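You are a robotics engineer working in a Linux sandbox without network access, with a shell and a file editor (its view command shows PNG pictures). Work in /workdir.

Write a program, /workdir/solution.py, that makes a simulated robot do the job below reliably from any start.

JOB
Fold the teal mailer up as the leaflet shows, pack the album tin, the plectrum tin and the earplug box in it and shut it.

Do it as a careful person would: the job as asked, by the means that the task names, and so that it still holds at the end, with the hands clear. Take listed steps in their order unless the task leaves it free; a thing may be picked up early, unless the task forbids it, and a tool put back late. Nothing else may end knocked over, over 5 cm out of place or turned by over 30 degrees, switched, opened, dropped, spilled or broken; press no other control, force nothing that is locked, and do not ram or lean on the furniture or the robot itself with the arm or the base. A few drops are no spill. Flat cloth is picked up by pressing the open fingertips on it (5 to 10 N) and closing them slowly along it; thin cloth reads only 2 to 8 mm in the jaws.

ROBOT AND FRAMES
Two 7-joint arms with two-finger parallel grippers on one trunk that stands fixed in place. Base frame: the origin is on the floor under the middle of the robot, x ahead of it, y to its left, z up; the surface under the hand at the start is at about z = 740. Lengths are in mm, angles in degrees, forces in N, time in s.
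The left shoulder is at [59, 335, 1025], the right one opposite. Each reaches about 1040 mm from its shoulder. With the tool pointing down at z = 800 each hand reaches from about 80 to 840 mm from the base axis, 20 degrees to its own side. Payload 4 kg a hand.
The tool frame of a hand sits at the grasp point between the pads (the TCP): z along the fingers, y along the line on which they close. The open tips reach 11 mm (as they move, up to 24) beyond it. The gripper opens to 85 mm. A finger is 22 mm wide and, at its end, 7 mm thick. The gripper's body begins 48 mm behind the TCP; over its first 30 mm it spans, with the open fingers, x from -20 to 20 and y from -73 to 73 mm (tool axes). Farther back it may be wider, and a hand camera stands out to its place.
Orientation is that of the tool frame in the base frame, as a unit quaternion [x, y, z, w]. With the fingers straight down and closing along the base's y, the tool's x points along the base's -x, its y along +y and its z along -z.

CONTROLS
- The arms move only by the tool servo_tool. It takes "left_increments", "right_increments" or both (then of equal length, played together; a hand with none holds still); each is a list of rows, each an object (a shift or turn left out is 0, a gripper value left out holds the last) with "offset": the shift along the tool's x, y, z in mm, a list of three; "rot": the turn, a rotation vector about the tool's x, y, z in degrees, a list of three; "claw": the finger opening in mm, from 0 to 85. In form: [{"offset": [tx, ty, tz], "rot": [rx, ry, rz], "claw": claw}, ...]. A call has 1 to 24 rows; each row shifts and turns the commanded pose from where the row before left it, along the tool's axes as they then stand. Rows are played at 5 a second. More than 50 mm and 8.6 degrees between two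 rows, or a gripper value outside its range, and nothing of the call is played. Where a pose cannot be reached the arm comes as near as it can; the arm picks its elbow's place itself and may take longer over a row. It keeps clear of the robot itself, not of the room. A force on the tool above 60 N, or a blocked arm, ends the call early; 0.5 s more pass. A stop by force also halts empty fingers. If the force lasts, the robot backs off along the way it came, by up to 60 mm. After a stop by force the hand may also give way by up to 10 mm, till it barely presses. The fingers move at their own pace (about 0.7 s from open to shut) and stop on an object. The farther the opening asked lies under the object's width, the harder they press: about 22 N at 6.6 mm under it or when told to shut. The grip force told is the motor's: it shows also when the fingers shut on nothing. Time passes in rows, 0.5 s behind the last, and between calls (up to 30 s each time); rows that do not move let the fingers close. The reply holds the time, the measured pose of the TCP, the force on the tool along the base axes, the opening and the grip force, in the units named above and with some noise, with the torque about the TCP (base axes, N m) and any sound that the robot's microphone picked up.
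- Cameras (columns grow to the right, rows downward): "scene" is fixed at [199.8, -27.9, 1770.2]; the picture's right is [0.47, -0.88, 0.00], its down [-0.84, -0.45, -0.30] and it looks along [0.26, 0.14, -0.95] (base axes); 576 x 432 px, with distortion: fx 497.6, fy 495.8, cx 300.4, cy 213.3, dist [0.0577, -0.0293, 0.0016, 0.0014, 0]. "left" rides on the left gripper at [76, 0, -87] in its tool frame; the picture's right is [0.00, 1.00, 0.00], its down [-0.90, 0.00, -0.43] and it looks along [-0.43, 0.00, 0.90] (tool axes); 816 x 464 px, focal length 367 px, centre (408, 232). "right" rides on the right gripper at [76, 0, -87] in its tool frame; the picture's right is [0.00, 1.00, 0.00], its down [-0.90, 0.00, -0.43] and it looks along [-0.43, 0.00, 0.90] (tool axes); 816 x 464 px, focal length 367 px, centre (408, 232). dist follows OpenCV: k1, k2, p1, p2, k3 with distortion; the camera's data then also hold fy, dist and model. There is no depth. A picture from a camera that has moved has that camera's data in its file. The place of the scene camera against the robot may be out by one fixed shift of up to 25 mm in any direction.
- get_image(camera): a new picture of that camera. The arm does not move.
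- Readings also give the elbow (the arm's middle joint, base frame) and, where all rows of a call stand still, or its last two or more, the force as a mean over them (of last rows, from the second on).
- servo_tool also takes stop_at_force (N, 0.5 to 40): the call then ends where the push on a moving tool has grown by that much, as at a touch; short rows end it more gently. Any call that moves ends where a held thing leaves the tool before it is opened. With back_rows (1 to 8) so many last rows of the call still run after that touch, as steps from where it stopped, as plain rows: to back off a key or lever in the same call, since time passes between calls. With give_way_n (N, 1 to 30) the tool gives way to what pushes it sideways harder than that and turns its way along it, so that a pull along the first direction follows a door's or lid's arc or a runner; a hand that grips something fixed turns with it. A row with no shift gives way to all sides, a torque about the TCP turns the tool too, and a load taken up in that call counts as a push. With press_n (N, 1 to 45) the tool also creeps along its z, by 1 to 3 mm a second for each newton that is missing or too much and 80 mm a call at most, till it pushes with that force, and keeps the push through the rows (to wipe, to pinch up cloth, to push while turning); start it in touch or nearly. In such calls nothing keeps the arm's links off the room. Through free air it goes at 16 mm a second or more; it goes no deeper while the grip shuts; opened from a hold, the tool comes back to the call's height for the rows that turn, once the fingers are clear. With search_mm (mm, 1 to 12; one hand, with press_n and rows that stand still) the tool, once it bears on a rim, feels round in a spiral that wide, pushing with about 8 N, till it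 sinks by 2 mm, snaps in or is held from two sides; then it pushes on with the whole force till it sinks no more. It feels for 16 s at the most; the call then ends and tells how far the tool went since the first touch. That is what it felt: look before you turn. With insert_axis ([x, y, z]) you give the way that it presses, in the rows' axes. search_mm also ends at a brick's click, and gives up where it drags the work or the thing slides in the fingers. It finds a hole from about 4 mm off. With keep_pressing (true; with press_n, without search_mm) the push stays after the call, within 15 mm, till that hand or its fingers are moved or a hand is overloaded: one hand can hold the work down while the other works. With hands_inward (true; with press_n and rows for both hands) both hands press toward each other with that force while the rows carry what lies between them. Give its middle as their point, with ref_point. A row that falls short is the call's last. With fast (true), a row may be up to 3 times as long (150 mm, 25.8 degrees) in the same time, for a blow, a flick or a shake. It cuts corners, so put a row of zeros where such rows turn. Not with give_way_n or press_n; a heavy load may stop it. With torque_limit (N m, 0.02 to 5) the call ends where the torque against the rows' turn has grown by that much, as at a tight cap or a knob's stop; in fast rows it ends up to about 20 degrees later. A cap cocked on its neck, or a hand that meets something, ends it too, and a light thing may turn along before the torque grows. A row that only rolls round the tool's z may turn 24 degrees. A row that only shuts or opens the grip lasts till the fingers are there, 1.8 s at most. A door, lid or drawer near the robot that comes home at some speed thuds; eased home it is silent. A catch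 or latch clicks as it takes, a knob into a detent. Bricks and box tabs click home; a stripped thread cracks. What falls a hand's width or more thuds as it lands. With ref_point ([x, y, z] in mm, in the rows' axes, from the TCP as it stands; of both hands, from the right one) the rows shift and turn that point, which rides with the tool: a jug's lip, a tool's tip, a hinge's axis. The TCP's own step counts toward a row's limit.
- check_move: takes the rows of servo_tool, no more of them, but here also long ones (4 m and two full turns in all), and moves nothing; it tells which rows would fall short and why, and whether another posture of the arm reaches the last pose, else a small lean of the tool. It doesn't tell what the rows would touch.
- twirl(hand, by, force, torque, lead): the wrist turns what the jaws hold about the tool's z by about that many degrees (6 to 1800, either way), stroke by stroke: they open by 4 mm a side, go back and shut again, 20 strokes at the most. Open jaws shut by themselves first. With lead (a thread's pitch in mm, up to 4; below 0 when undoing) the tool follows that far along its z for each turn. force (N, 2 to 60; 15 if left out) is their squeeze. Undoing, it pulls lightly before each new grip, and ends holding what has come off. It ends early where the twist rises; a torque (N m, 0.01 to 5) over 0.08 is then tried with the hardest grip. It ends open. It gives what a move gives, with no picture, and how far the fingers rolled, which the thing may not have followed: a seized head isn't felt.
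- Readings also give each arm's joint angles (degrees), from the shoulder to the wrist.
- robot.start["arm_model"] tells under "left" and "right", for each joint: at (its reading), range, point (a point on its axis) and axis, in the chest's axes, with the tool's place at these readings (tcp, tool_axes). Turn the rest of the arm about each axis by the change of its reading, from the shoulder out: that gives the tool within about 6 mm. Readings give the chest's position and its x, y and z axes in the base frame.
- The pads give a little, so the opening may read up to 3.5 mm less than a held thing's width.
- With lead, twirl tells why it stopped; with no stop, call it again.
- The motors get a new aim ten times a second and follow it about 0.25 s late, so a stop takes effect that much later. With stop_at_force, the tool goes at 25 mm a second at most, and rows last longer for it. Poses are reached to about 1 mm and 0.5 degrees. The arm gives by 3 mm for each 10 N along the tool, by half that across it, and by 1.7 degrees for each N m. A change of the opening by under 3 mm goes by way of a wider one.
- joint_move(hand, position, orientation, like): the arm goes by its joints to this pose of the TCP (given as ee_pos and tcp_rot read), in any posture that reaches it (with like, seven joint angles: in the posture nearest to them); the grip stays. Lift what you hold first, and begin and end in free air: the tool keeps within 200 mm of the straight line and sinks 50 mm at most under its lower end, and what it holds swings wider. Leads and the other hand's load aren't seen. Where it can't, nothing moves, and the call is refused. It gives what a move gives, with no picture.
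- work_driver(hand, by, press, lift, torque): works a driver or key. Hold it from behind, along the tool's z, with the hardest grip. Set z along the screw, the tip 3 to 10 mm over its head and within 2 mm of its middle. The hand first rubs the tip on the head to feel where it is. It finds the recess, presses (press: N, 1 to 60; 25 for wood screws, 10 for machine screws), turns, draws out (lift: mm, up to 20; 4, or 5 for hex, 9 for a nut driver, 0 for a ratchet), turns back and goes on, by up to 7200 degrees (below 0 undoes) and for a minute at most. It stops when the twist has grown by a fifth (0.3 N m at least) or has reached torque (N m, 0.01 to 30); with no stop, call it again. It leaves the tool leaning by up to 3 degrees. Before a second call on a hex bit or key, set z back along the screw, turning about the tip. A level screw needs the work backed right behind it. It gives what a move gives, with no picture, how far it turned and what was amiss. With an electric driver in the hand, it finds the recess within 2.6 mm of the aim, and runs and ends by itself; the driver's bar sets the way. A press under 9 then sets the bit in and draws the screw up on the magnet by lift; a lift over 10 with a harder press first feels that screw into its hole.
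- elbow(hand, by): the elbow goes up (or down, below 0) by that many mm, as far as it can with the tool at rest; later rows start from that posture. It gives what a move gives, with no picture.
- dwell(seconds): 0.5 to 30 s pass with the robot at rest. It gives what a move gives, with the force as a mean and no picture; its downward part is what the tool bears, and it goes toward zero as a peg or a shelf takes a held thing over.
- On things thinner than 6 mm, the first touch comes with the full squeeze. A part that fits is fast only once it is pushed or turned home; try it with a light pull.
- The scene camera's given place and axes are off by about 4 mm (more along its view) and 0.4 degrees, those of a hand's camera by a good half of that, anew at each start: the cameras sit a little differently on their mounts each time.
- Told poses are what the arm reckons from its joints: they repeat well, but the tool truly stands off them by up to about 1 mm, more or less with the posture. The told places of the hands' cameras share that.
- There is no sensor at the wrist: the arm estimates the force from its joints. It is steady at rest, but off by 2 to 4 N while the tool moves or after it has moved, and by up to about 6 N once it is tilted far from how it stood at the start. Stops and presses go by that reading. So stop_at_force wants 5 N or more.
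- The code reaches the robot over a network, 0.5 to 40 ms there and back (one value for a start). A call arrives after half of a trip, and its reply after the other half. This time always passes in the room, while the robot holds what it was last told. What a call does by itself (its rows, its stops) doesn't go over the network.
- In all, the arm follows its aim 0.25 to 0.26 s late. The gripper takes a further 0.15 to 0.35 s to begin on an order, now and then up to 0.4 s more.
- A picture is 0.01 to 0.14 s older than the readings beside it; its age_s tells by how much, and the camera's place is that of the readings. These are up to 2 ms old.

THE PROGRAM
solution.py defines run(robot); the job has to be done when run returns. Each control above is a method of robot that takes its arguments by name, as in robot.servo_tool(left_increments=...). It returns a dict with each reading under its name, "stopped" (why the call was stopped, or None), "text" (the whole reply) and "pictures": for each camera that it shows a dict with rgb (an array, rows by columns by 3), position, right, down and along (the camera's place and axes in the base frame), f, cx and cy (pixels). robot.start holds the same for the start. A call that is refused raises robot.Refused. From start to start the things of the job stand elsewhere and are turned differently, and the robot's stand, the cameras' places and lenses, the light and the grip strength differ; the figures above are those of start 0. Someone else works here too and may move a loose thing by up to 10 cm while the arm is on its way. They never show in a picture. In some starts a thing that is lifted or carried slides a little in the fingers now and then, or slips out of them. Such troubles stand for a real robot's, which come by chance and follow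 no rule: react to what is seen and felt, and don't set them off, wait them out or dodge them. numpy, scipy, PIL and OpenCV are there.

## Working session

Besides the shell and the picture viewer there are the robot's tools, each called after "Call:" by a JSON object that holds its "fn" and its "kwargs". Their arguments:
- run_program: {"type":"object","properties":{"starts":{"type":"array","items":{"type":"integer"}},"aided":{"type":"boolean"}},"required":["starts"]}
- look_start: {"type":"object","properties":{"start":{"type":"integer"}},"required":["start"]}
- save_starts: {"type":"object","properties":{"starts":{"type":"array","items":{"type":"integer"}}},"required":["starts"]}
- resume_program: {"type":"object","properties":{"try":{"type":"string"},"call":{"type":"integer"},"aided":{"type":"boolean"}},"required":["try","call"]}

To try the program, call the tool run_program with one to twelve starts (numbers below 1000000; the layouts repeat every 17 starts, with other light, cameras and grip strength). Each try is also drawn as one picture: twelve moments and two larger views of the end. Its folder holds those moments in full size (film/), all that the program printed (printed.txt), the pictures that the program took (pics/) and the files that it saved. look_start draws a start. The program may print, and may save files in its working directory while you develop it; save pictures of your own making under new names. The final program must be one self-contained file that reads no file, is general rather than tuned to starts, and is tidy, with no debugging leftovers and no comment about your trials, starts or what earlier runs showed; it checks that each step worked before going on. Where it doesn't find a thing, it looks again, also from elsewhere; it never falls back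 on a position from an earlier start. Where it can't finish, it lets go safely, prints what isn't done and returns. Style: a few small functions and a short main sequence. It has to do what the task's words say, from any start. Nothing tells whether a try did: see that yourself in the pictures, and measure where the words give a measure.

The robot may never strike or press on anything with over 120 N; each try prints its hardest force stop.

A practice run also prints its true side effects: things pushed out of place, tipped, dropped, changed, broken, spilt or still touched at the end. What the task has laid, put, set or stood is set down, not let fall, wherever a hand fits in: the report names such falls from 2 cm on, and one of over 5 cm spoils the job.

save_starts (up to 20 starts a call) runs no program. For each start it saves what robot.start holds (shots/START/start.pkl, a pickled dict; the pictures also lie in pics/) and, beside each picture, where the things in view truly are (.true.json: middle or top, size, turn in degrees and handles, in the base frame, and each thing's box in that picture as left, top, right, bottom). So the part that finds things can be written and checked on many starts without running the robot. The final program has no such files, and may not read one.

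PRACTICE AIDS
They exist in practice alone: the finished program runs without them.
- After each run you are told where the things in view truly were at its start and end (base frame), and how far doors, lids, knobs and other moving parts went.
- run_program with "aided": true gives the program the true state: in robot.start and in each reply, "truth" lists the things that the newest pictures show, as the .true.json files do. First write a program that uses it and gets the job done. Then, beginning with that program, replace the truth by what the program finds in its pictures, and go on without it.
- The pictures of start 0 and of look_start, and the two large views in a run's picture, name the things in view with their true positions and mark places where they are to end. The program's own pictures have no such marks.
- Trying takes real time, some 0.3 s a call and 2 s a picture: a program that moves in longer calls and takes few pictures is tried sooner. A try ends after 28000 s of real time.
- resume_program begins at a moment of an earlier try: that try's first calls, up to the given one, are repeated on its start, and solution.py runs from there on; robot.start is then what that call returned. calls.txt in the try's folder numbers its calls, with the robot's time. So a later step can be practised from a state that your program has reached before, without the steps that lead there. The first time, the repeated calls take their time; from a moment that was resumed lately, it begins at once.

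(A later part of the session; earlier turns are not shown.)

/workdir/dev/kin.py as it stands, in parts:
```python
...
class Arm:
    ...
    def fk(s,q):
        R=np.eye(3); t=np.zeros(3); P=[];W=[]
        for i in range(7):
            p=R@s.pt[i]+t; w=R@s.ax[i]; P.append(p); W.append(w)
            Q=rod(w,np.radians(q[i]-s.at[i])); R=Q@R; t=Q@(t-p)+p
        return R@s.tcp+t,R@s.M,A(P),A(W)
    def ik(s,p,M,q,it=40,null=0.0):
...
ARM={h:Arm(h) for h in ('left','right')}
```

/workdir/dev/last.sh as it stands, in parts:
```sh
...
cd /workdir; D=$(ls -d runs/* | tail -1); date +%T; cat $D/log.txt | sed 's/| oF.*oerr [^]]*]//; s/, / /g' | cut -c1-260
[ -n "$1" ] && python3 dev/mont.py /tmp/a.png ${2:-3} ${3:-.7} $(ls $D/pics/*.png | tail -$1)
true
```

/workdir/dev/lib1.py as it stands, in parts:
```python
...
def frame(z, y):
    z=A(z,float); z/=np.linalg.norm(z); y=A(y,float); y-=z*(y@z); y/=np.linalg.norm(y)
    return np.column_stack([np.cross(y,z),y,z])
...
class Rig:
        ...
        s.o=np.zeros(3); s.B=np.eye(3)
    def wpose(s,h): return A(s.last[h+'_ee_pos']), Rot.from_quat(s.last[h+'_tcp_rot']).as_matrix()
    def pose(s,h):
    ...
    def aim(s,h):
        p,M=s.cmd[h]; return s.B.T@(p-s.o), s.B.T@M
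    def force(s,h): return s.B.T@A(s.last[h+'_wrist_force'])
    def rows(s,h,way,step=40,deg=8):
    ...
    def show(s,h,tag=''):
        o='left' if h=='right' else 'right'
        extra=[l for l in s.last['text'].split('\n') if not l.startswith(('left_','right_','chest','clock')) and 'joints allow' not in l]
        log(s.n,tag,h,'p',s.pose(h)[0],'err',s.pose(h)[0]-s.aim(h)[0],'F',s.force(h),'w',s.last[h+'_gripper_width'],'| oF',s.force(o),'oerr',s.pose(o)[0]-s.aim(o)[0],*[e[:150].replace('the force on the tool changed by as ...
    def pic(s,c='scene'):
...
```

View /tmp/b.png

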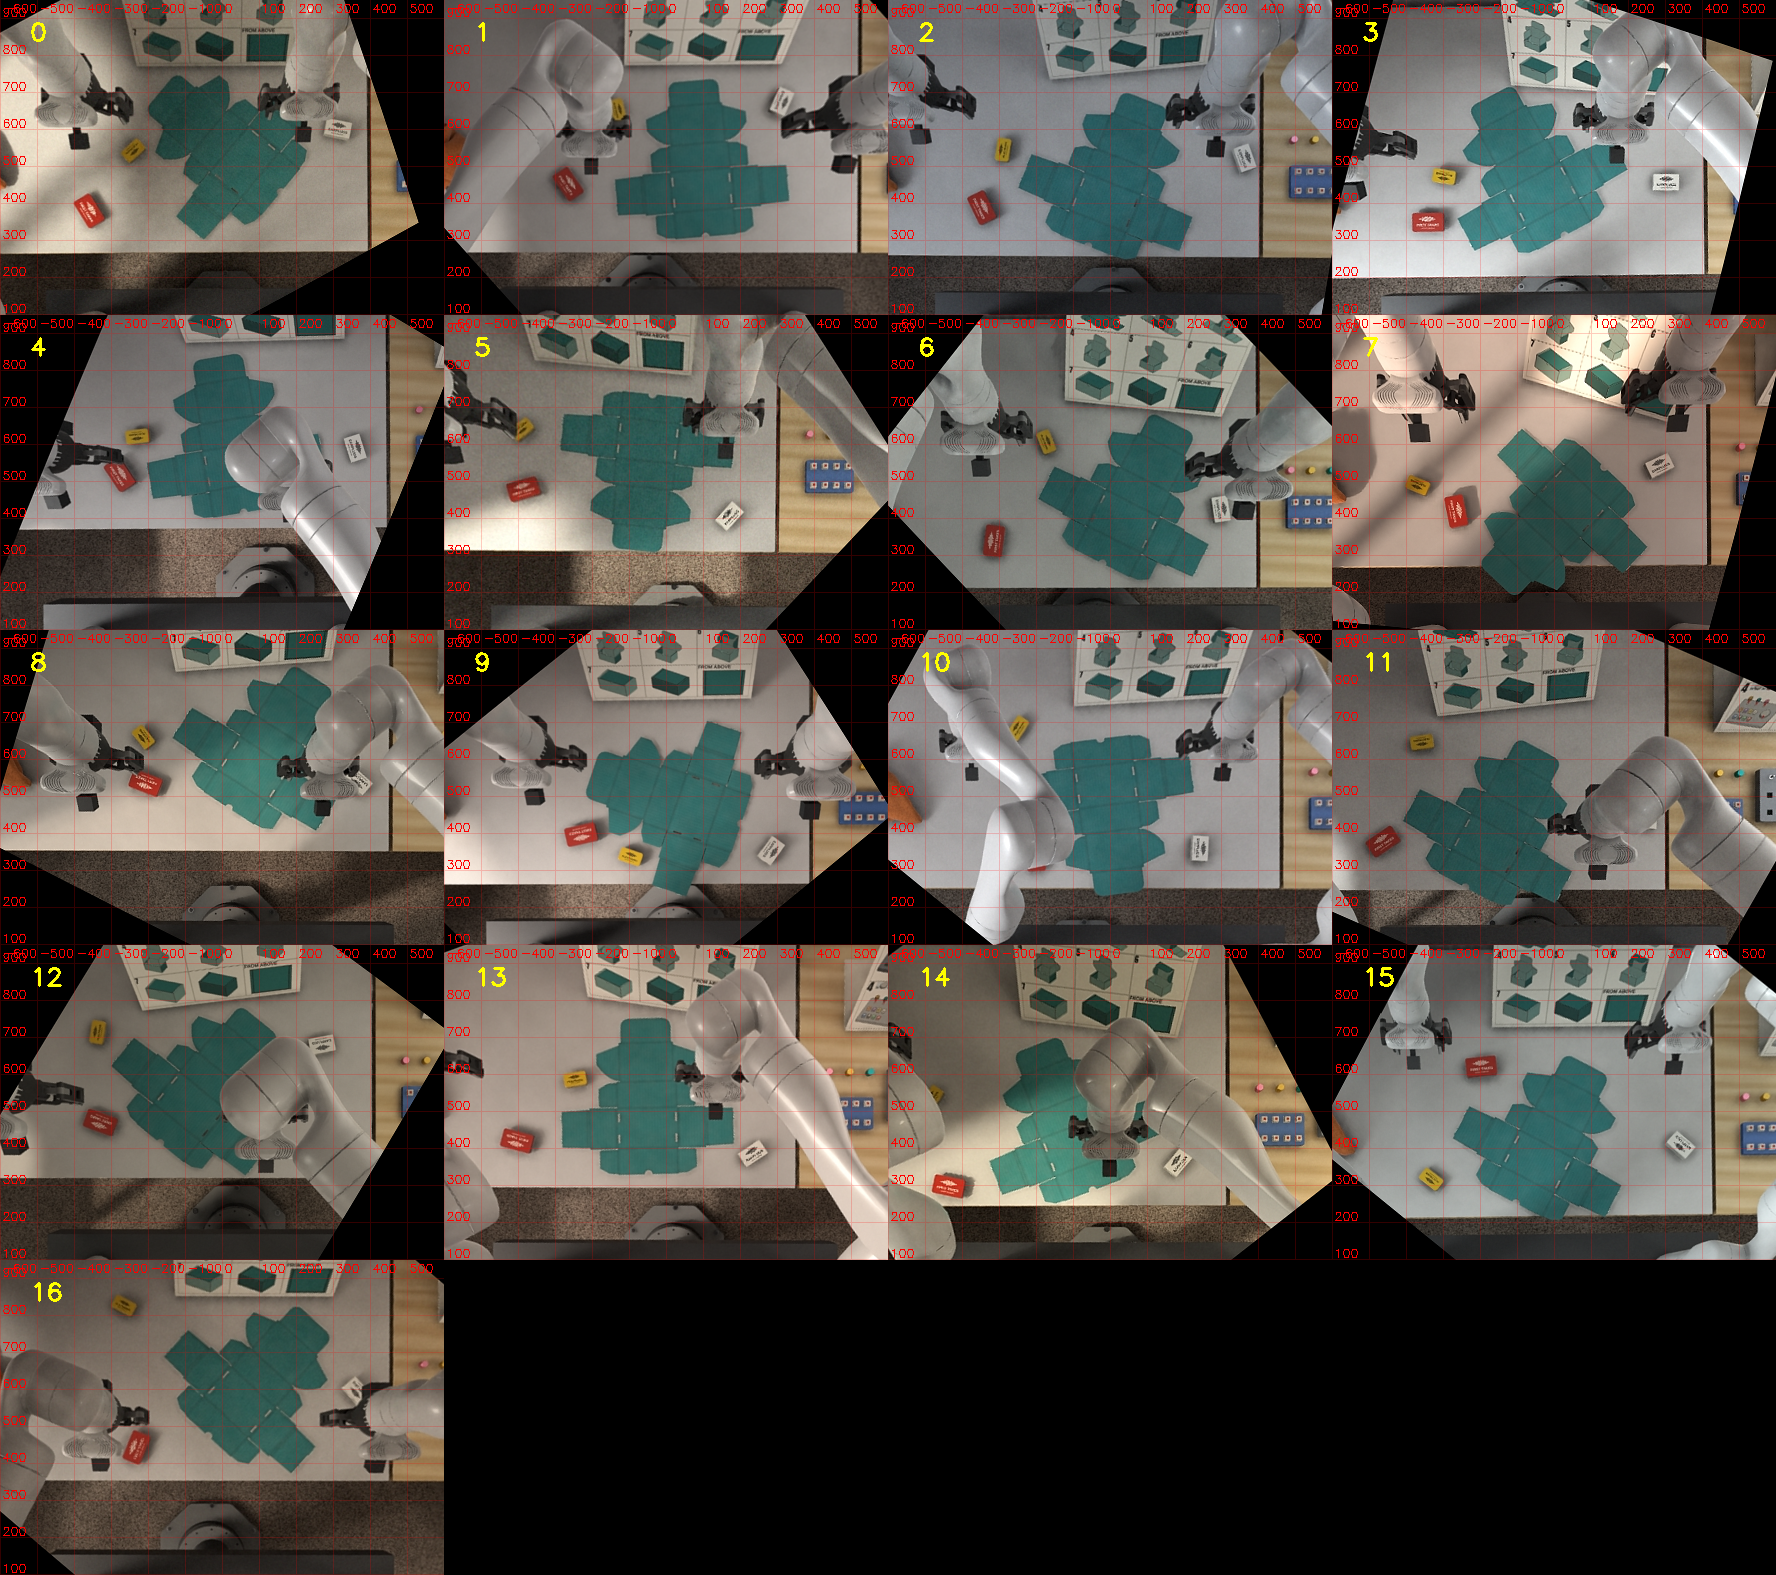

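```bash
cd /workdir; head -4 runs/005_start13/calls.txt
mkdir -p src; cat > src/a_core.py <<'EOF'
"""Fold the teal mailer, pack the three things in it and shut it.

Most poses are given in the mailer's frame: the origin lies on the table under the middle of its
floor, X runs to the right side wall, Y to the back wall and lid, Z up. Moves are written for the
right hand and mirrored for the left one. Lengths are in mm, angles in degrees.
"""
import cv2
import numpy as np
from scipy.spatial.transform import Rotation

X, Y, Z = np.eye(3)
TABLE = 740.0
CARD = 2.6


class Failed(Exception):
    """A step did not work and could not be put right."""


# ---------------------------------------------------------------- geometry

def shift(*v):
    T = np.eye(4)
    T[:3, 3] = np.hstack(v)
    return T


def turn(axis, deg, about=(0, 0, 0)):
    T = np.eye(4)
    T[:3, :3] = cv2.Rodrigues(np.radians(deg) * np.asarray(axis, float))[0]
    T[:3, 3] = about - T[:3, :3] @ about
    return T


def apply(T, points):
    return np.asarray(points, float) @ T[:3, :3].T + T[:3, 3]


def heading(T):
    return np.degrees(np.arctan2(T[1, 0], T[0, 0]))


def wrap(deg, period=360):
    return (deg + period / 2) % period - period / 2


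def on_table(x, y, yaw):
    return shift(x, y, TABLE) @ turn(Z, yaw)


# ---------------------------------------------------------------- the blank

def make_panels():
    """name: (parent, point on the crease, crease axis, outline), all as the blank lies flat."""
    def whole(half):
        return half + [(-x, y) for x, y in half[::-1]]

    ear = [(80, 57), (124, 57), (129, 62), (129, 106.5), (104.5, 120), (80, 122)]
    panels = {
        "floor": (None, (0, 0), X, whole([(83.3, -54), (83.3, 54)])),
        "front": ("floor", (0, -54), -X, whole([(4, -114), (9, -118), (11, -124), (80, -124), (80, -54)])),
        "back": ("floor", (0, 54), X, whole([(80, 54), (80, 125)])),
        "lid": ("back", (0, 125), X, whole([(72.1, 125), (72.1, 229.5)])),
        "flap": ("lid", (0, 229.5), X, whole([(67, 229.5), (67, 274), (64.5, 284), (57.5, 291), (48, 293.5)])),
    }
    sides = {
        "front ear": ("front", 80, [(x, -y) for x, y in ear[::-1]]),
        "back ear": ("back", 80, ear),
        "wing": ("lid", 72.1, [(72.1, 127.3), (84, 129.5), (100, 138), (117, 152), (133, 171), (133, 200.5), (72.1, 222)]),
        "wall": ("floor", 83.3, [(83.3, -54.5), (154.3, -54.5), (154.3, 54.5), (83.3, 54.5)]),
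        "top": ("wall", 154.3, [(154.3, -51), (161.2, -51), (161.2, 51), (154.3, 51)]),
        "inner": ("top", 161.2, [(161.2, -51), (229, -47.7), (229, 47.7), (161.2, 51)]),
    }
    for side, sign in (("right", 1), ("left", -1)):
        for name, (parent, crease, outline) in sides.items():
            parent = f"{side} {parent}" if parent in sides else parent
            outline = [(sign * x, y) for x, y in outline[::sign]]
            panels[f"{side} {name}"] = (parent, (sign * crease, 0), -sign * Y, outline)
    return panels


PANELS = make_panels()


def panel_poses(frame, folds):
    poses = {None: frame}
    for name, (parent, point, axis, _) in PANELS.items():
        poses[name] = poses[parent] @ turn(axis, folds.get(name, 0), (*point, CARD / 2))
    return poses


# ---------------------------------------------------------------- hands

def tip_reach(claw):
    """How far the fingertips stand beyond the TCP at this opening."""
    return np.sqrt(57.5 ** 2 - (claw / 2 - 5.5) ** 2) - 33.3


def attitude(camera, out=0, back=0):
    """Fingers down with the camera toward a heading, then the wrist leant outward and backward."""
    return turn(X, -back) @ turn(Y, out) @ turn(Z, camera) @ turn(X, 180)


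def tips(point, att, claw=0, x=0, y=0):
    """The waypoint that brings the spot (x, y) of the fingertips' plane to a point."""
    return shift(point) @ att @ shift(-x, -y, -tip_reach(claw)), claw


class Hand:
    """One arm, with the pose that it was last told."""

    def __init__(self, rig, name):
        self.rig, self.name = rig, name
        self.sign = 1 if name == "right" else -1
        self.aim, self.claw = self.pose(), 85

    def read(self, what):
        return np.array(self.rig.reply[f"{self.name}_{what}"])

    def pose(self):
        T = shift(self.read("ee_pos"))
        T[:3, :3] = Rotation.from_quat(self.read("tcp_rot")).as_matrix()
        return T

    def mirrored(self, T):
        return np.diag([self.sign, 1, 1, 1]) @ T @ np.diag([1, self.sign, 1, 1])

    def place(self, frame, way):
        """Right-hand waypoints in a frame, as this hand's waypoints in the base frame."""
        return [(frame @ self.mirrored(T), claw) for T, claw in way]

    def local(self, frame):
        return self.mirrored(np.linalg.inv(frame) @ self.pose())

    def steps(self, way, step):
        """Waypoints cut into steps that fit one row each."""
        poses, (start, opening) = [], (self.aim, self.claw)
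        for goal, claw in way:
            travel = goal[:3, 3] - start[:3, 3]
            swing = Rotation.from_matrix(start[:3, :3].T @ goal[:3, :3]).as_rotvec(degrees=True)
            count = int(max(np.linalg.norm(travel) / step, np.linalg.norm(swing) / 8.5)) + 1
            for part in np.arange(1, count + 1) / count:
                poses.append((shift(travel * part) @ start @ turn(swing, part), opening + (claw - opening) * part))
            start, opening = goal, claw
        return poses

    def row(self, goal, claw):
        change = np.linalg.inv(self.aim) @ goal
        self.aim, self.claw = goal, claw
        swing = Rotation.from_matrix(change[:3, :3]).as_rotvec(degrees=True)
        return {"offset": change[:3, 3].tolist(), "rot": swing.tolist(), "claw": float(np.clip(claw, 0, 85))}

    def go(self, frame, way, step=45):
        self.rig.play({self: self.place(frame, way)}, step)

    def nudge(self, by, claw=None, step=45):
        self.rig.play({self: [(shift(by) @ self.aim, self.claw if claw is None else claw)]}, step)


class Rig:
    """The robot and its latest readings."""

    def __init__(self, robot):
        self.robot, self.reply = robot, robot.start
        self.left, self.right = self.hands = Hand(self, "left"), Hand(self, "right")
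        self.left.other, self.right.other = self.right, self.left

    def call(self, control, **arguments):
        self.reply = getattr(self.robot, control)(**arguments)
        return self.reply

    def wait(self, seconds):
        self.call("dwell", seconds=seconds)

    def resync(self):
        for hand in self.hands:
            hand.aim = hand.pose()

    def play(self, ways, step=45):
        """Move one hand or both through waypoints in the base frame."""
        steps = {hand: hand.steps(way, step) for hand, way in ways.items()}
        count = max(map(len, steps.values()))
        for first in range(0, count, 24):
            rows = {f"{hand.name}_increments": [hand.row(*poses[min(i, len(poses) - 1)])
                                                for i in range(first, min(first + 24, count))]
                    for hand, poses in steps.items()}
            reply = self.call("servo_tool", **rows)
            if reply["stopped"] or "out of reach" in reply["text"]:
                self.resync()
                raise Failed(reply["stopped"] or "a pose was out of reach")
EOF
cat > dev/mock.py <<'EOF'
"""Rough offline stand-in, built from my own measurements, for clearance checks."""
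import sys; sys.path.insert(0,'/workdir/dev')
import numpy as np, mujoco, cv2, copy
from scipy.spatial.transform import Rotation as Rot
from scipy.spatial import ConvexHull
from kin import ARM
exec(open('/workdir/src/a_core.py').read())
def v(*a): return ' '.join('%.6f'%(x/1000) for x in np.hstack(a))
def bar(n,p,q,hx,hy,extra=''):
    p,q=np.array(p,float),np.array(q,float); d=q-p; a=np.arctan2(-d[0],d[1])
    return f'<geom name="{n}" class="h" pos="{v(0,(p+q)/2)}" size="{v(hx,hy,np.linalg.norm(d)/2+3)}" euler="{a} 0 0"/>'
def hand_xml(h):
    s=f'<body name="{h}" gravcomp="1"><freejoint name="{h}"/><inertial pos="0 0 0" mass="2" diaginertia=".02 .02 .02"/>'
    B=lambda n,p,z,e='': f'<geom name="{h[0]}.{n}" class="h" pos="{v(p)}" size="{v(z)}" {e}/>'
    s+=B('palm',(0,0,-74),(15,26,26))+B('palm2',(0,0,-85),(18,42,14))+B('cyl',(0,0,-135),(38.5,35),'type="cylinder"')+B('wrist',(0,0,-260),(44,90),'type="cylinder"')
    s+=B('backbox',(-44,0,-101),(12,16,21))+B('camera',(82,0,-100),(14,14,14),'euler="0 -.445 0"')+B('bracket',(55,0,-115),(20,5,4),'euler="0 -.445 0"')+B('white',(58,0,-151),(24,46,14))
    eq=''
    for k,e in (('a',''),('b','euler="0 0 3.14159265"')):
        n=h[0]+'.'; J=lambda j: f'<joint name="{h}{k}{j}" axis="1 0 0" armature=".003" damping=".05"/><inertial pos="0 0 0" mass=".02" diaginertia="1e-5 1e-5 1e-5"/>'
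        s+=f'<body {e}><body pos="{v(0,13.2,-77.5)}" gravcomp="1">{J(1)}{bar(n+"link"+k,(0,0),(37,44),19.5,5.5)}<body pos="{v(0,37,44)}" gravcomp="1">{J(2)}'
        s+=B('pad'+k,(0,-4.45,25.45),(11,3.25,18.75),'rgba=".6 .6 .6 1"')+B('finger'+k,(0,2,19),(8,3.3,19))+bar(n+'foll'+k,(0,3),(18,-6.5),13.5,6.5)+'</body></body>'
        s+=f'<body pos="{v(0,30.6,-83.5)}" gravcomp="1">{J(3)}{bar(n+"drv"+k,(0,0),(31.5,-4),9,7)}{bar(n+"knuckle"+k,(31.5,-4),(37,44),14,6)}</body></body>'
        eq+=f'<joint joint1="{h}{k}2" joint2="{h}{k}1" polycoef="0 -1 0 0 0"/><joint joint1="{h}{k}3" joint2="{h}{k}1"/>'
    eq+=f'<joint joint1="{h}a1" joint2="{h}b1"/>'
    return s+'</body>',eq
LEN={'front':160,'back':160,'lid':144,'flap':134,'ear':65,'wing':95,'wall':108,'top':102,'inner':102}
ITEMS={'album tin':(82,50),'plectrum tin':(60,36),'earplug box':(66,42)}
def build(limit):
    meshes=''
    def body(n):
        nonlocal meshes
        par,pt,ax,out=PANELS[n]; o=np.array(pt,float); po=np.array(PANELS[par][1]) if par else o
        P=np.array(out)-o
        if n.endswith('top'): P=P*[.8,1]+[np.sign(pt[0])*.7,0]
        meshes+=f'<mesh name="{n}" vertex="{v(*[(x,y,z) for x,y in P for z in (-1.3,1.3)])}"/>'
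        s=f'<body name="{n}" pos="{v(o-po,0)}">'+(f'<joint name="{n}" axis="{v(ax*1000)}" range="-1.6 {np.radians(limit)}" armature="2e-5" damping=".002" frictionloss=".003"/>' if par else '<freejoint name="floor"/>')
        s+=f'<geom name="{n}" type="mesh" mesh="{n}" density="190" rgba=".2 .6 .6 1"/>'
        return s+''.join(body(c) for c in PANELS if PANELS[c][0]==n)+'</body>'
    b=body('floor'); hl,el=hand_xml('left'); hr,er=hand_xml('right')
    it=''.join(f'<body name="{n}"><freejoint name="{n}"/><geom name="{n}" type="box" size="{v(a/2,c/2,8)}" mass=".04" rgba=".8 .3 .2 1"/></body>' for n,(a,c) in ITEMS.items())
    return mujoco.MjModel.from_xml_string(f'''<mujoco><compiler angle="radian"/><option timestep=".001" integrator="implicitfast" cone="elliptic" impratio="20"/>
<default><geom friction=".45" solref=".003 1" solimp=".97 .995 .0005"/><equality solref=".003 1" solimp=".99 .999 .001"/><default class="h"><geom type="box" friction=".7" rgba=".3 .3 .3 1" mass="0"/></default></default><asset>{meshes}</asset>
<worldbody><geom name="table" type="plane" pos="0 0 .74" size="2 2 1"/>{b}{hl}{hr}{it}</worldbody><equality>{el}{er}</equality></mujoco>''')
class Refused(Exception): pass
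class Mock:
    Refused=Refused
    def __init__(s,x,y,yaw,folds={},items=((450,380,0),(600,380,0),(650,-330,0)),limit=170):
        s.m=m=build(limit); s.d=d=mujoco.MjData(m)
        for g in range(m.ngeom):
            n=m.geom(g).name
            m.geom_contype[g],m.geom_conaffinity[g]=(2,1) if n[:2]=='l.' else (4,1) if n[:2]=='r.' else (1,1)
        def put(n,T): d.joint(n).qpos[:]=np.r_[T[:3,3]/1000,Rot.from_matrix(T[:3,:3]).as_quat(scalar_first=True)]
        s.put=put; put('floor',on_table(x,y,yaw)@shift(0,0,1.3))
        for n,p in zip(ITEMS,items): put(n,on_table(*p[:3])@shift(0,0,8+(p[3] if len(p)>3 else 0)))
        s.names=[n for n in PANELS if n!='floor']; s.qa=np.array([m.joint(n).qposadr[0] for n in s.names]); s.ji=np.array([m.joint(n).id for n in s.names])
        s.k=np.array([LEN[n.split()[-1]] for n in s.names])*.001
        s.rest=np.array([folds.get(n,0.) for n in s.names],float); d.qpos[s.qa]=np.radians(s.rest); s.peak=abs(s.rest)*2
        s.locked={'left':False,'right':False}
        for h in s.locked:
            if folds.get(h+' inner',0)==90:
                s.locked[h]=True
                for k in ('wall','top','inner'): s.rest[s.names.index(h+' '+k)]=51
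        s.aim={};s.claw={};s.w={};s.q={}
        for h,g in (('left',1),('right',-1)):
            s.aim[h]=shift(480,g*250,1030)@attitude(180); put(h,s.aim[h]); s.claw[h]=s.w[h]=85.; s.q[h]=np.array([-10,25,-38,82,15,78,150.])
        s.film=[]; s.notes={}; s.n=0; s.sound=''; s.run({h:(s.aim[h],85) for h in s.aim},.3); s.start=s.reply(); s.verbose=True
    def T(s,n):
        T=shift(s.d.body(n).xpos*1000); T[:3,:3]=s.d.body(n).xmat.reshape(3,3); return T
    def width(s,h):
        a=s.d.joint(h+'a1').qpos[0]; return 2*(13.2+37*np.cos(a)-44*np.sin(a)-7.7)
    def run(s,goals,dur):
        m,d=s.m,s.d; n=max(1,int(round(dur/.01))); a0=dict(s.aim)
        rv={h:Rot.from_matrix(a0[h][:3,:3].T@g[0][:3,:3]).as_rotvec(degrees=True) for h,g in goals.items()}
        for h,g in goals.items(): s.claw[h]=g[1]
        for i in range(n):
            for h in s.aim:
                if h in goals: s.aim[h]=shift((goals[h][0][:3,3]-a0[h][:3,3])*(i+1)/n)@a0[h]@turn(rv[h],(i+1)/n)
                j=m.joint(h); qa,da=j.qposadr[0],j.dofadr[0]
                R=np.zeros(9); mujoco.mju_quat2Mat(R,d.qpos[qa+3:qa+7]); R=R.reshape(3,3)
                K=np.array([1400,1400,2700]); d.qfrc_applied[da:da+3]=K*(s.aim[h][:3,3]/1000-d.qpos[qa:qa+3])
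                d.qfrc_applied[da+3:da+6]=35*cv2.Rodrigues(R.T@s.aim[h][:3,:3])[0].ravel(); m.dof_damping[da:da+6]=np.r_[K,35,35,35]*.08
                s.w[h]+=np.clip((s.claw[h] if s.claw[h]>0 else -7)-s.w[h],-1.3,1.3); ja=m.joint(h+'a1').dofadr[0]
                d.qfrc_applied[ja]=np.clip((s.width(h)-max(s.w[h],-.3 if s.width(h)<.5 else -7))*3.3,-22,22)*.11; m.dof_damping[ja]=1.
            th=np.degrees(d.qpos[s.qa]); s.peak=np.maximum(s.peak,abs(th))
            up=.65*(th-11.6); s.rest=np.where((up>s.rest)&(th>s.rest+11.6),np.maximum(s.rest+(up-s.rest)*.01/3,up-.2*abs(up)),s.rest)
            dn=np.where(th<-11.6,.65*(th+11.6),(th+11.6)*1.3); s.rest=np.where((dn<s.rest)&(th<s.rest-11.6),s.rest+(dn-s.rest)*.01/.5,s.rest)
            m.qpos_spring[s.qa]=np.radians(s.rest); m.jnt_stiffness[s.ji]=s.k*np.interp(s.peak,[10,25,60],[4.5,2,1])
            for h,g in (('left',-1),('right',1)):
                b=m.body(h+' inner').id; F=s.T('floor'); p=apply(np.linalg.inv(F)@s.T(h+' inner'),(g*69,0,0))
                if not s.locked[h] and abs(g*p[0]-76.4)<1.2 and p[2]<6: s.locked[h]=True; s.sound+='click '
                if s.locked[h]:
                    for k in ('wall','top','inner'):
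                        i_=s.names.index(h+' '+k); m.qpos_spring[s.qa[i_]]=np.pi/2; m.jnt_stiffness[s.ji[i_]]=6
            mujoco.mj_step(m,d,10)
            if i%4==0:
                f=np.zeros(6)
                for c in range(d.ncon):
                    a,b=m.geom(d.contact.geom[c,0]).name,m.geom(d.contact.geom[c,1]).name
                    if '.' in b: a,b=b,a
                    if '.' in a:
                        mujoco.mj_contactForce(m,d,c,f); k=a+'>'+b; s.notes[k]=max(s.notes.get(k,0),f[0])
        for h in goals:
            s.q[h],e,er=ARM[h].ik(s.aim[h][:3,3],s.aim[h][:3,:3],s.q[h],it=12,null=3)
            if e>1.5 or er>1: s.notes['!IK '+h]=max(e,er,s.notes.get('!IK '+h,0))
            lim=np.minimum(s.q[h]-ARM[h].rng[:,0],ARM[h].rng[:,1]-s.q[h])
            if lim.min()<8: s.notes['!lim %s j%d'%(h,lim.argmin()+1)]=s.q[h][lim.argmin()]
        L=[g for g in range(m.ngeom) if m.geom_contype[g]==2]; R=[g for g in range(m.ngeom) if m.geom_contype[g]==4]
        dd,a,b=min((mujoco.mj_geomDistance(m,d,a,b,.04,None),a,b) for a in L for b in R)
        if dd<.03: k='!near '+m.geom(a).name+' '+m.geom(b).name; s.notes[k]=min(s.notes.get(k,99),dd*1000)
        s.film.append((s.n,d.time,d.qpos.copy()))
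    def folds(s): return dict(zip(s.names,np.degrees(s.d.qpos[s.qa])))
    def reply(s):
        r={'stopped':None,'text':s.sound,'clock':s.d.time,'mock':(s.T('floor')@shift(0,0,-1.3),s.folds(),{n:s.T(n) for n in ITEMS}),'notes':s.notes}; s.sound=''; s.notes={}
        for h in s.aim:
            T=s.T(h); r[h+'_ee_pos']=T[:3,3].tolist(); r[h+'_tcp_rot']=Rot.from_matrix(T[:3,:3]).as_quat().tolist(); r[h+'_gripper_width']=s.width(h)
            r[h+'_wrist_force']=((T[:3,3]-s.aim[h][:3,3])*[1.4,1.4,2.7]).tolist(); r[h+'_joint angles']=s.q[h].tolist(); r[h+'_elbow']=ARM[h].fk(s.q[h])[2][3].tolist()
        return r
    def servo_tool(s,left_increments=None,right_increments=None,**kw):
        s.n+=1; rows={h:r for h,r in (('left',left_increments),('right',right_increments)) if r}
        for i in range(len(list(rows.values())[0])):
            s.run({h:(s.aim[h]@shift(r[i]['offset'])@turn(r[i]['rot'],1),r[i]['claw']) for h,r in rows.items()},.2)
        s.run({},.5); return s.reply()
    def dwell(s,seconds): s.n+=1; s.run({},seconds); return s.reply()
    def get_image(s,camera): s.n+=1; return s.reply()
    def joint_move(s,hand,position,orientation,like=None):
        s.n+=1; T=shift(position); T[:3,:3]=Rot.from_quat(orientation).as_matrix(); s.aim[hand]=T; s.put(hand,T)
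        s.q[hand]=ARM[hand].ik(T[:3,3],T[:3,:3],like or s.q[hand])[0]; s.run({},.2); return s.reply()
    def draw(s,qpos,views,size=420,scale=1.1,centre=(0,0,90)):
        m=s.m; d=mujoco.MjData(m); d.qpos[:]=qpos; mujoco.mj_kinematics(m,d); out=[]
        F=shift(d.body('floor').xpos*1000); F[:3,:3]=d.body('floor').xmat.reshape(3,3); F=on_table(*F[:2,3],heading(F))
        for az,el in views:
            V=np.linalg.inv(F@shift(centre)@turn(Z,az)@turn(X,-90-el)); im=np.full((size,size,3),235,np.uint8); zb=np.full((size,size),1e9); U,W=np.meshgrid(np.arange(size),np.arange(size))
            for g in range(1,m.ngeom):
                z=m.geom_size[g]
                if m.geom_type[g]==7: i=m.geom_dataid[g]; P=m.mesh_vert[m.mesh_vertadr[i]:m.mesh_vertadr[i]+m.mesh_vertnum[i]]
                elif m.geom_type[g]==5: P=np.array([(z[0]*np.cos(a),z[0]*np.sin(a),k*z[1]) for a in np.arange(12)*np.pi/6 for k in (-1,1)])
                else: P=np.array([(a,b,c) for a in (-1,1) for b in (-1,1) for c in (-1,1)])*z
                P=apply(V,(P@d.geom_xmat[g].reshape(3,3).T+d.geom_xpos[g])*1000)*scale+size/2; H=ConvexHull(P)
                for e in np.unique(H.equations.round(3),axis=0):
                    if e[2]>-.02: continue
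                    pts=cv2.convexHull(P[abs(P@e[:3]+e[3])<.6][:,:2].round().astype(np.int32)); mk=np.zeros((size,size),np.uint8)
                    if pts is None: continue
                    cv2.fillConvexPoly(mk,pts,1); cv2.polylines(mk,[pts],True,2); dep=-(e[0]*U+e[1]*W+e[3])/e[2]; ok=(mk>0)&(dep<zb)
                    col=m.geom_rgba[g,2::-1]*255*(.6+.6*abs(e[:3]@[.3,.5,.8])); zb[ok]=dep[ok]; im[ok]=np.clip(col,0,255); im[ok&(mk==2)]=col*.4
            if el==0: cv2.line(im,(0,int(size/2+centre[2]*scale)),(size,int(size/2+centre[2]*scale)),(0,0,0))
            out.append(im)
        return out
    def sheet(s,times,views=((0,0),(90,0)),path='/tmp/a.png',**kw):
        cols=[]
        for t in times:
            n,tt,q=min(s.film,key=lambda f:abs(f[1]-t)); im=np.vstack(s.draw(q,views,**kw)); cv2.putText(im,'%d %.1fs'%(n,tt),(4,16),0,.55,(0,0,200),1); cols.append(im)
        cv2.imwrite(path,np.hstack(cols))
EOF
cat > dev/aid.py <<'EOF'

# ================= practice only: logging and true state
import pickle, sys
LOG = sys.stdout if 'MOCK' in globals() else open('log.txt', 'w')
def log(*a):
    print(*[' '.join('%.1f' % v for v in x).join('[]') if isinstance(x, np.ndarray) else '%.1f' % x if isinstance(x, float) else x for x in a], file=LOG, flush=True)
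TRUE_NAMES = {'front wall': 'front', 'back wall': 'back', 'lid': 'lid', 'tuck flap': 'flap'}
for _s in ('left', 'right'):
    TRUE_NAMES.update({f'{_s} {a}': f'{_s} {b}' for a, b in {'front ear': 'front ear', 'back ear': 'back ear', 'lid wing': 'wing', 'outer wall': 'wall', 'wall top': 'top', 'inner wall': 'inner'}.items()})
SHORT = {n: n if ' ' not in n else n[0].upper() + {'front ear': 'fe', 'back ear': 'be'}.get(n.split(' ', 1)[1], n.split()[1]) for n in PANELS}
def true_state(reply):
    if 'mock' in reply:
        T, folds, items = reply['mock']
        return on_table(*T[:2, 3], heading(T)), folds, items, np.degrees(np.arccos(min(1, T[2, 2])))
    things = {t['name']: t for t in reply.get('truth') or []}
    if 'teal mailer' not in things: return None, {TRUE_NAMES[n[12:]]: t['now'] for n, t in things.items() if n[12:] in TRUE_NAMES}, {}, 0
    parts = {TRUE_NAMES[n[12:]]: t for n, t in things.items() if n[12:] in TRUE_NAMES}
    folds = {n: t['now'] for n, t in parts.items()}
    m = things['teal mailer']; a = [0j]; b = [complex(*m['centre'][:2])]; poses = panel_poses(np.eye(4), folds)
    for n, t in parts.items():
        p = PANELS[n][0]
        while p in folds: p = PANELS[p][0]
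        if p != 'floor': continue
        y = {'front ear': -90.2, 'back ear': 90.2, 'wing': 175.9}.get(n.split(' ', 1)[-1], PANELS[n][1][1])
        a.append(complex(*apply(poses[n], (PANELS[n][1][0], y, 1.3))[:2])); b.append(complex(*t['pivot'][:2]))
    a, b = np.array(a), np.array(b); q = np.sum((b - b.mean()) * np.conj(a - a.mean())) + 3300 * np.exp(1j * np.radians(m['yaw'])); q /= abs(q); o = b.mean() - q * a.mean()
    items = {n: shift(t['centre']) @ turn(Z, t['yaw']) @ turn(X, t['tilt']) for n, t in things.items() if n in ('album tin', 'plectrum tin', 'earplug box')}
    return on_table(o.real, o.imag, np.degrees(np.angle(q))), folds, items, m['tilt']
_call = Rig.call
HIST = []; SEEN = {}
def logged(self, control, **kw):
    r = _call(self, control, **kw); F, folds, items, tilt = true_state(r)
    box = getattr(self, 'box', None)
    HIST.append({'n': CALL0 + len(HIST) + 1, 'control': control, 'reply': {k: v for k, v in r.items() if k != 'pictures'}, 'aim': {h.name: (h.aim.tolist(), float(h.claw)) for h in self.hands},
                 'pic': {c: {k: v for k, v in p.items()} for c, p in (r.get('pictures') or {}).items()} if control == 'get_image' else None,
                 'box': None if box is None else (box.frame.tolist(), {k: float(v) for k, v in box.folds.items()}), 'extra': dev_extra(self)})
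    out = [HIST[-1]['n'], '%.0fs' % r['clock'], next(f.f_code.co_name for f in iter_frames() if f.f_code.co_name not in ('logged', 'play', 'go', 'nudge', 'wait', '<genexpr>', '<listcomp>', 'iter_frames'))]
    G = F if F is not None else box.frame if box is not None else np.eye(4)
    for h in self.hands:
        if h.name + '_increments' in kw or kw.get('hand') == h.name:
            w = float(h.read('gripper_width'))
            out += [h.name[0].upper(), apply(np.linalg.inv(G) @ h.pose(), (0, 0, tip_reach(w))), 'e', G[:3, :3].T @ (h.pose() - h.aim)[:3, 3], 'w', w]
            if 'mock' not in r: out += ['F', G[:3, :3].T @ h.read('wrist_force')]
    if F is not None:
        now = np.array([*F[:2, 3], heading(F), tilt])
        if np.abs(now - SEEN.get('pose', 0)).max() > .8: out += ['BOX', now]; SEEN['pose'] = now
    for n, a in folds.items():
        if abs(a - SEEN.get(n, 0)) > 1.5: out.append('%s=%.0f' % (SHORT[n], a)); SEEN[n] = a
    out += [l[:170] for l in r['text'].split('\n') if l and not l.startswith(('left_', 'right_', 'chest', 'clock', 'taken')) and 'joints allow' not in l and 'mean' not in l]
    out += ['{%s %.0f}' % kv for kv in r.get('notes', {}).items() if kv[0][0] == '!' or ('pad' not in kv[0] and kv[1] > .05)]
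    if len(out) > 3: log(*out)
    return r
def dev_extra(rig): return {h.name: h.mount.tolist() for h in rig.hands if hasattr(h, 'mount')}
def iter_frames():
    f = sys._getframe()
    while f: yield f; f = f.f_back
Rig.call = logged
CALL0 = 0
def dump():
    if 'MOCK' not in globals(): pickle.dump(HIST, open('hist.pkl', 'wb'))
EOF
grep -n "^taken" -B1 -A3 runs/002_start3/printed.txt | cut -c1-100 | head
```

```text
1 6.9 s joint_move
2 15.7 s joint_move
3 18.4 s servo_tool
4 23.7 s servo_tool
164-[{"name": "teal mailer", "centre": [430.0, 30.0, 741.0], "size": [166.0, 108.0, 3.0], "yaw": -63
165:taken
166-clock: 22.6
167-left_ee_pos: [449.9, 399.8, 1100.1]
168-left_tcp_rot: [0.0, 1.0, 0.0, -0.001]
--
186-[{"name": "teal mailer", "centre": [430.0, 30.0, 741.0], "size": [166.0, 108.0, 3.0], "yaw": -63
187:taken
188-clock: 23.9
189-left_ee_pos: [450.0, 399.9, 1100.1]
```

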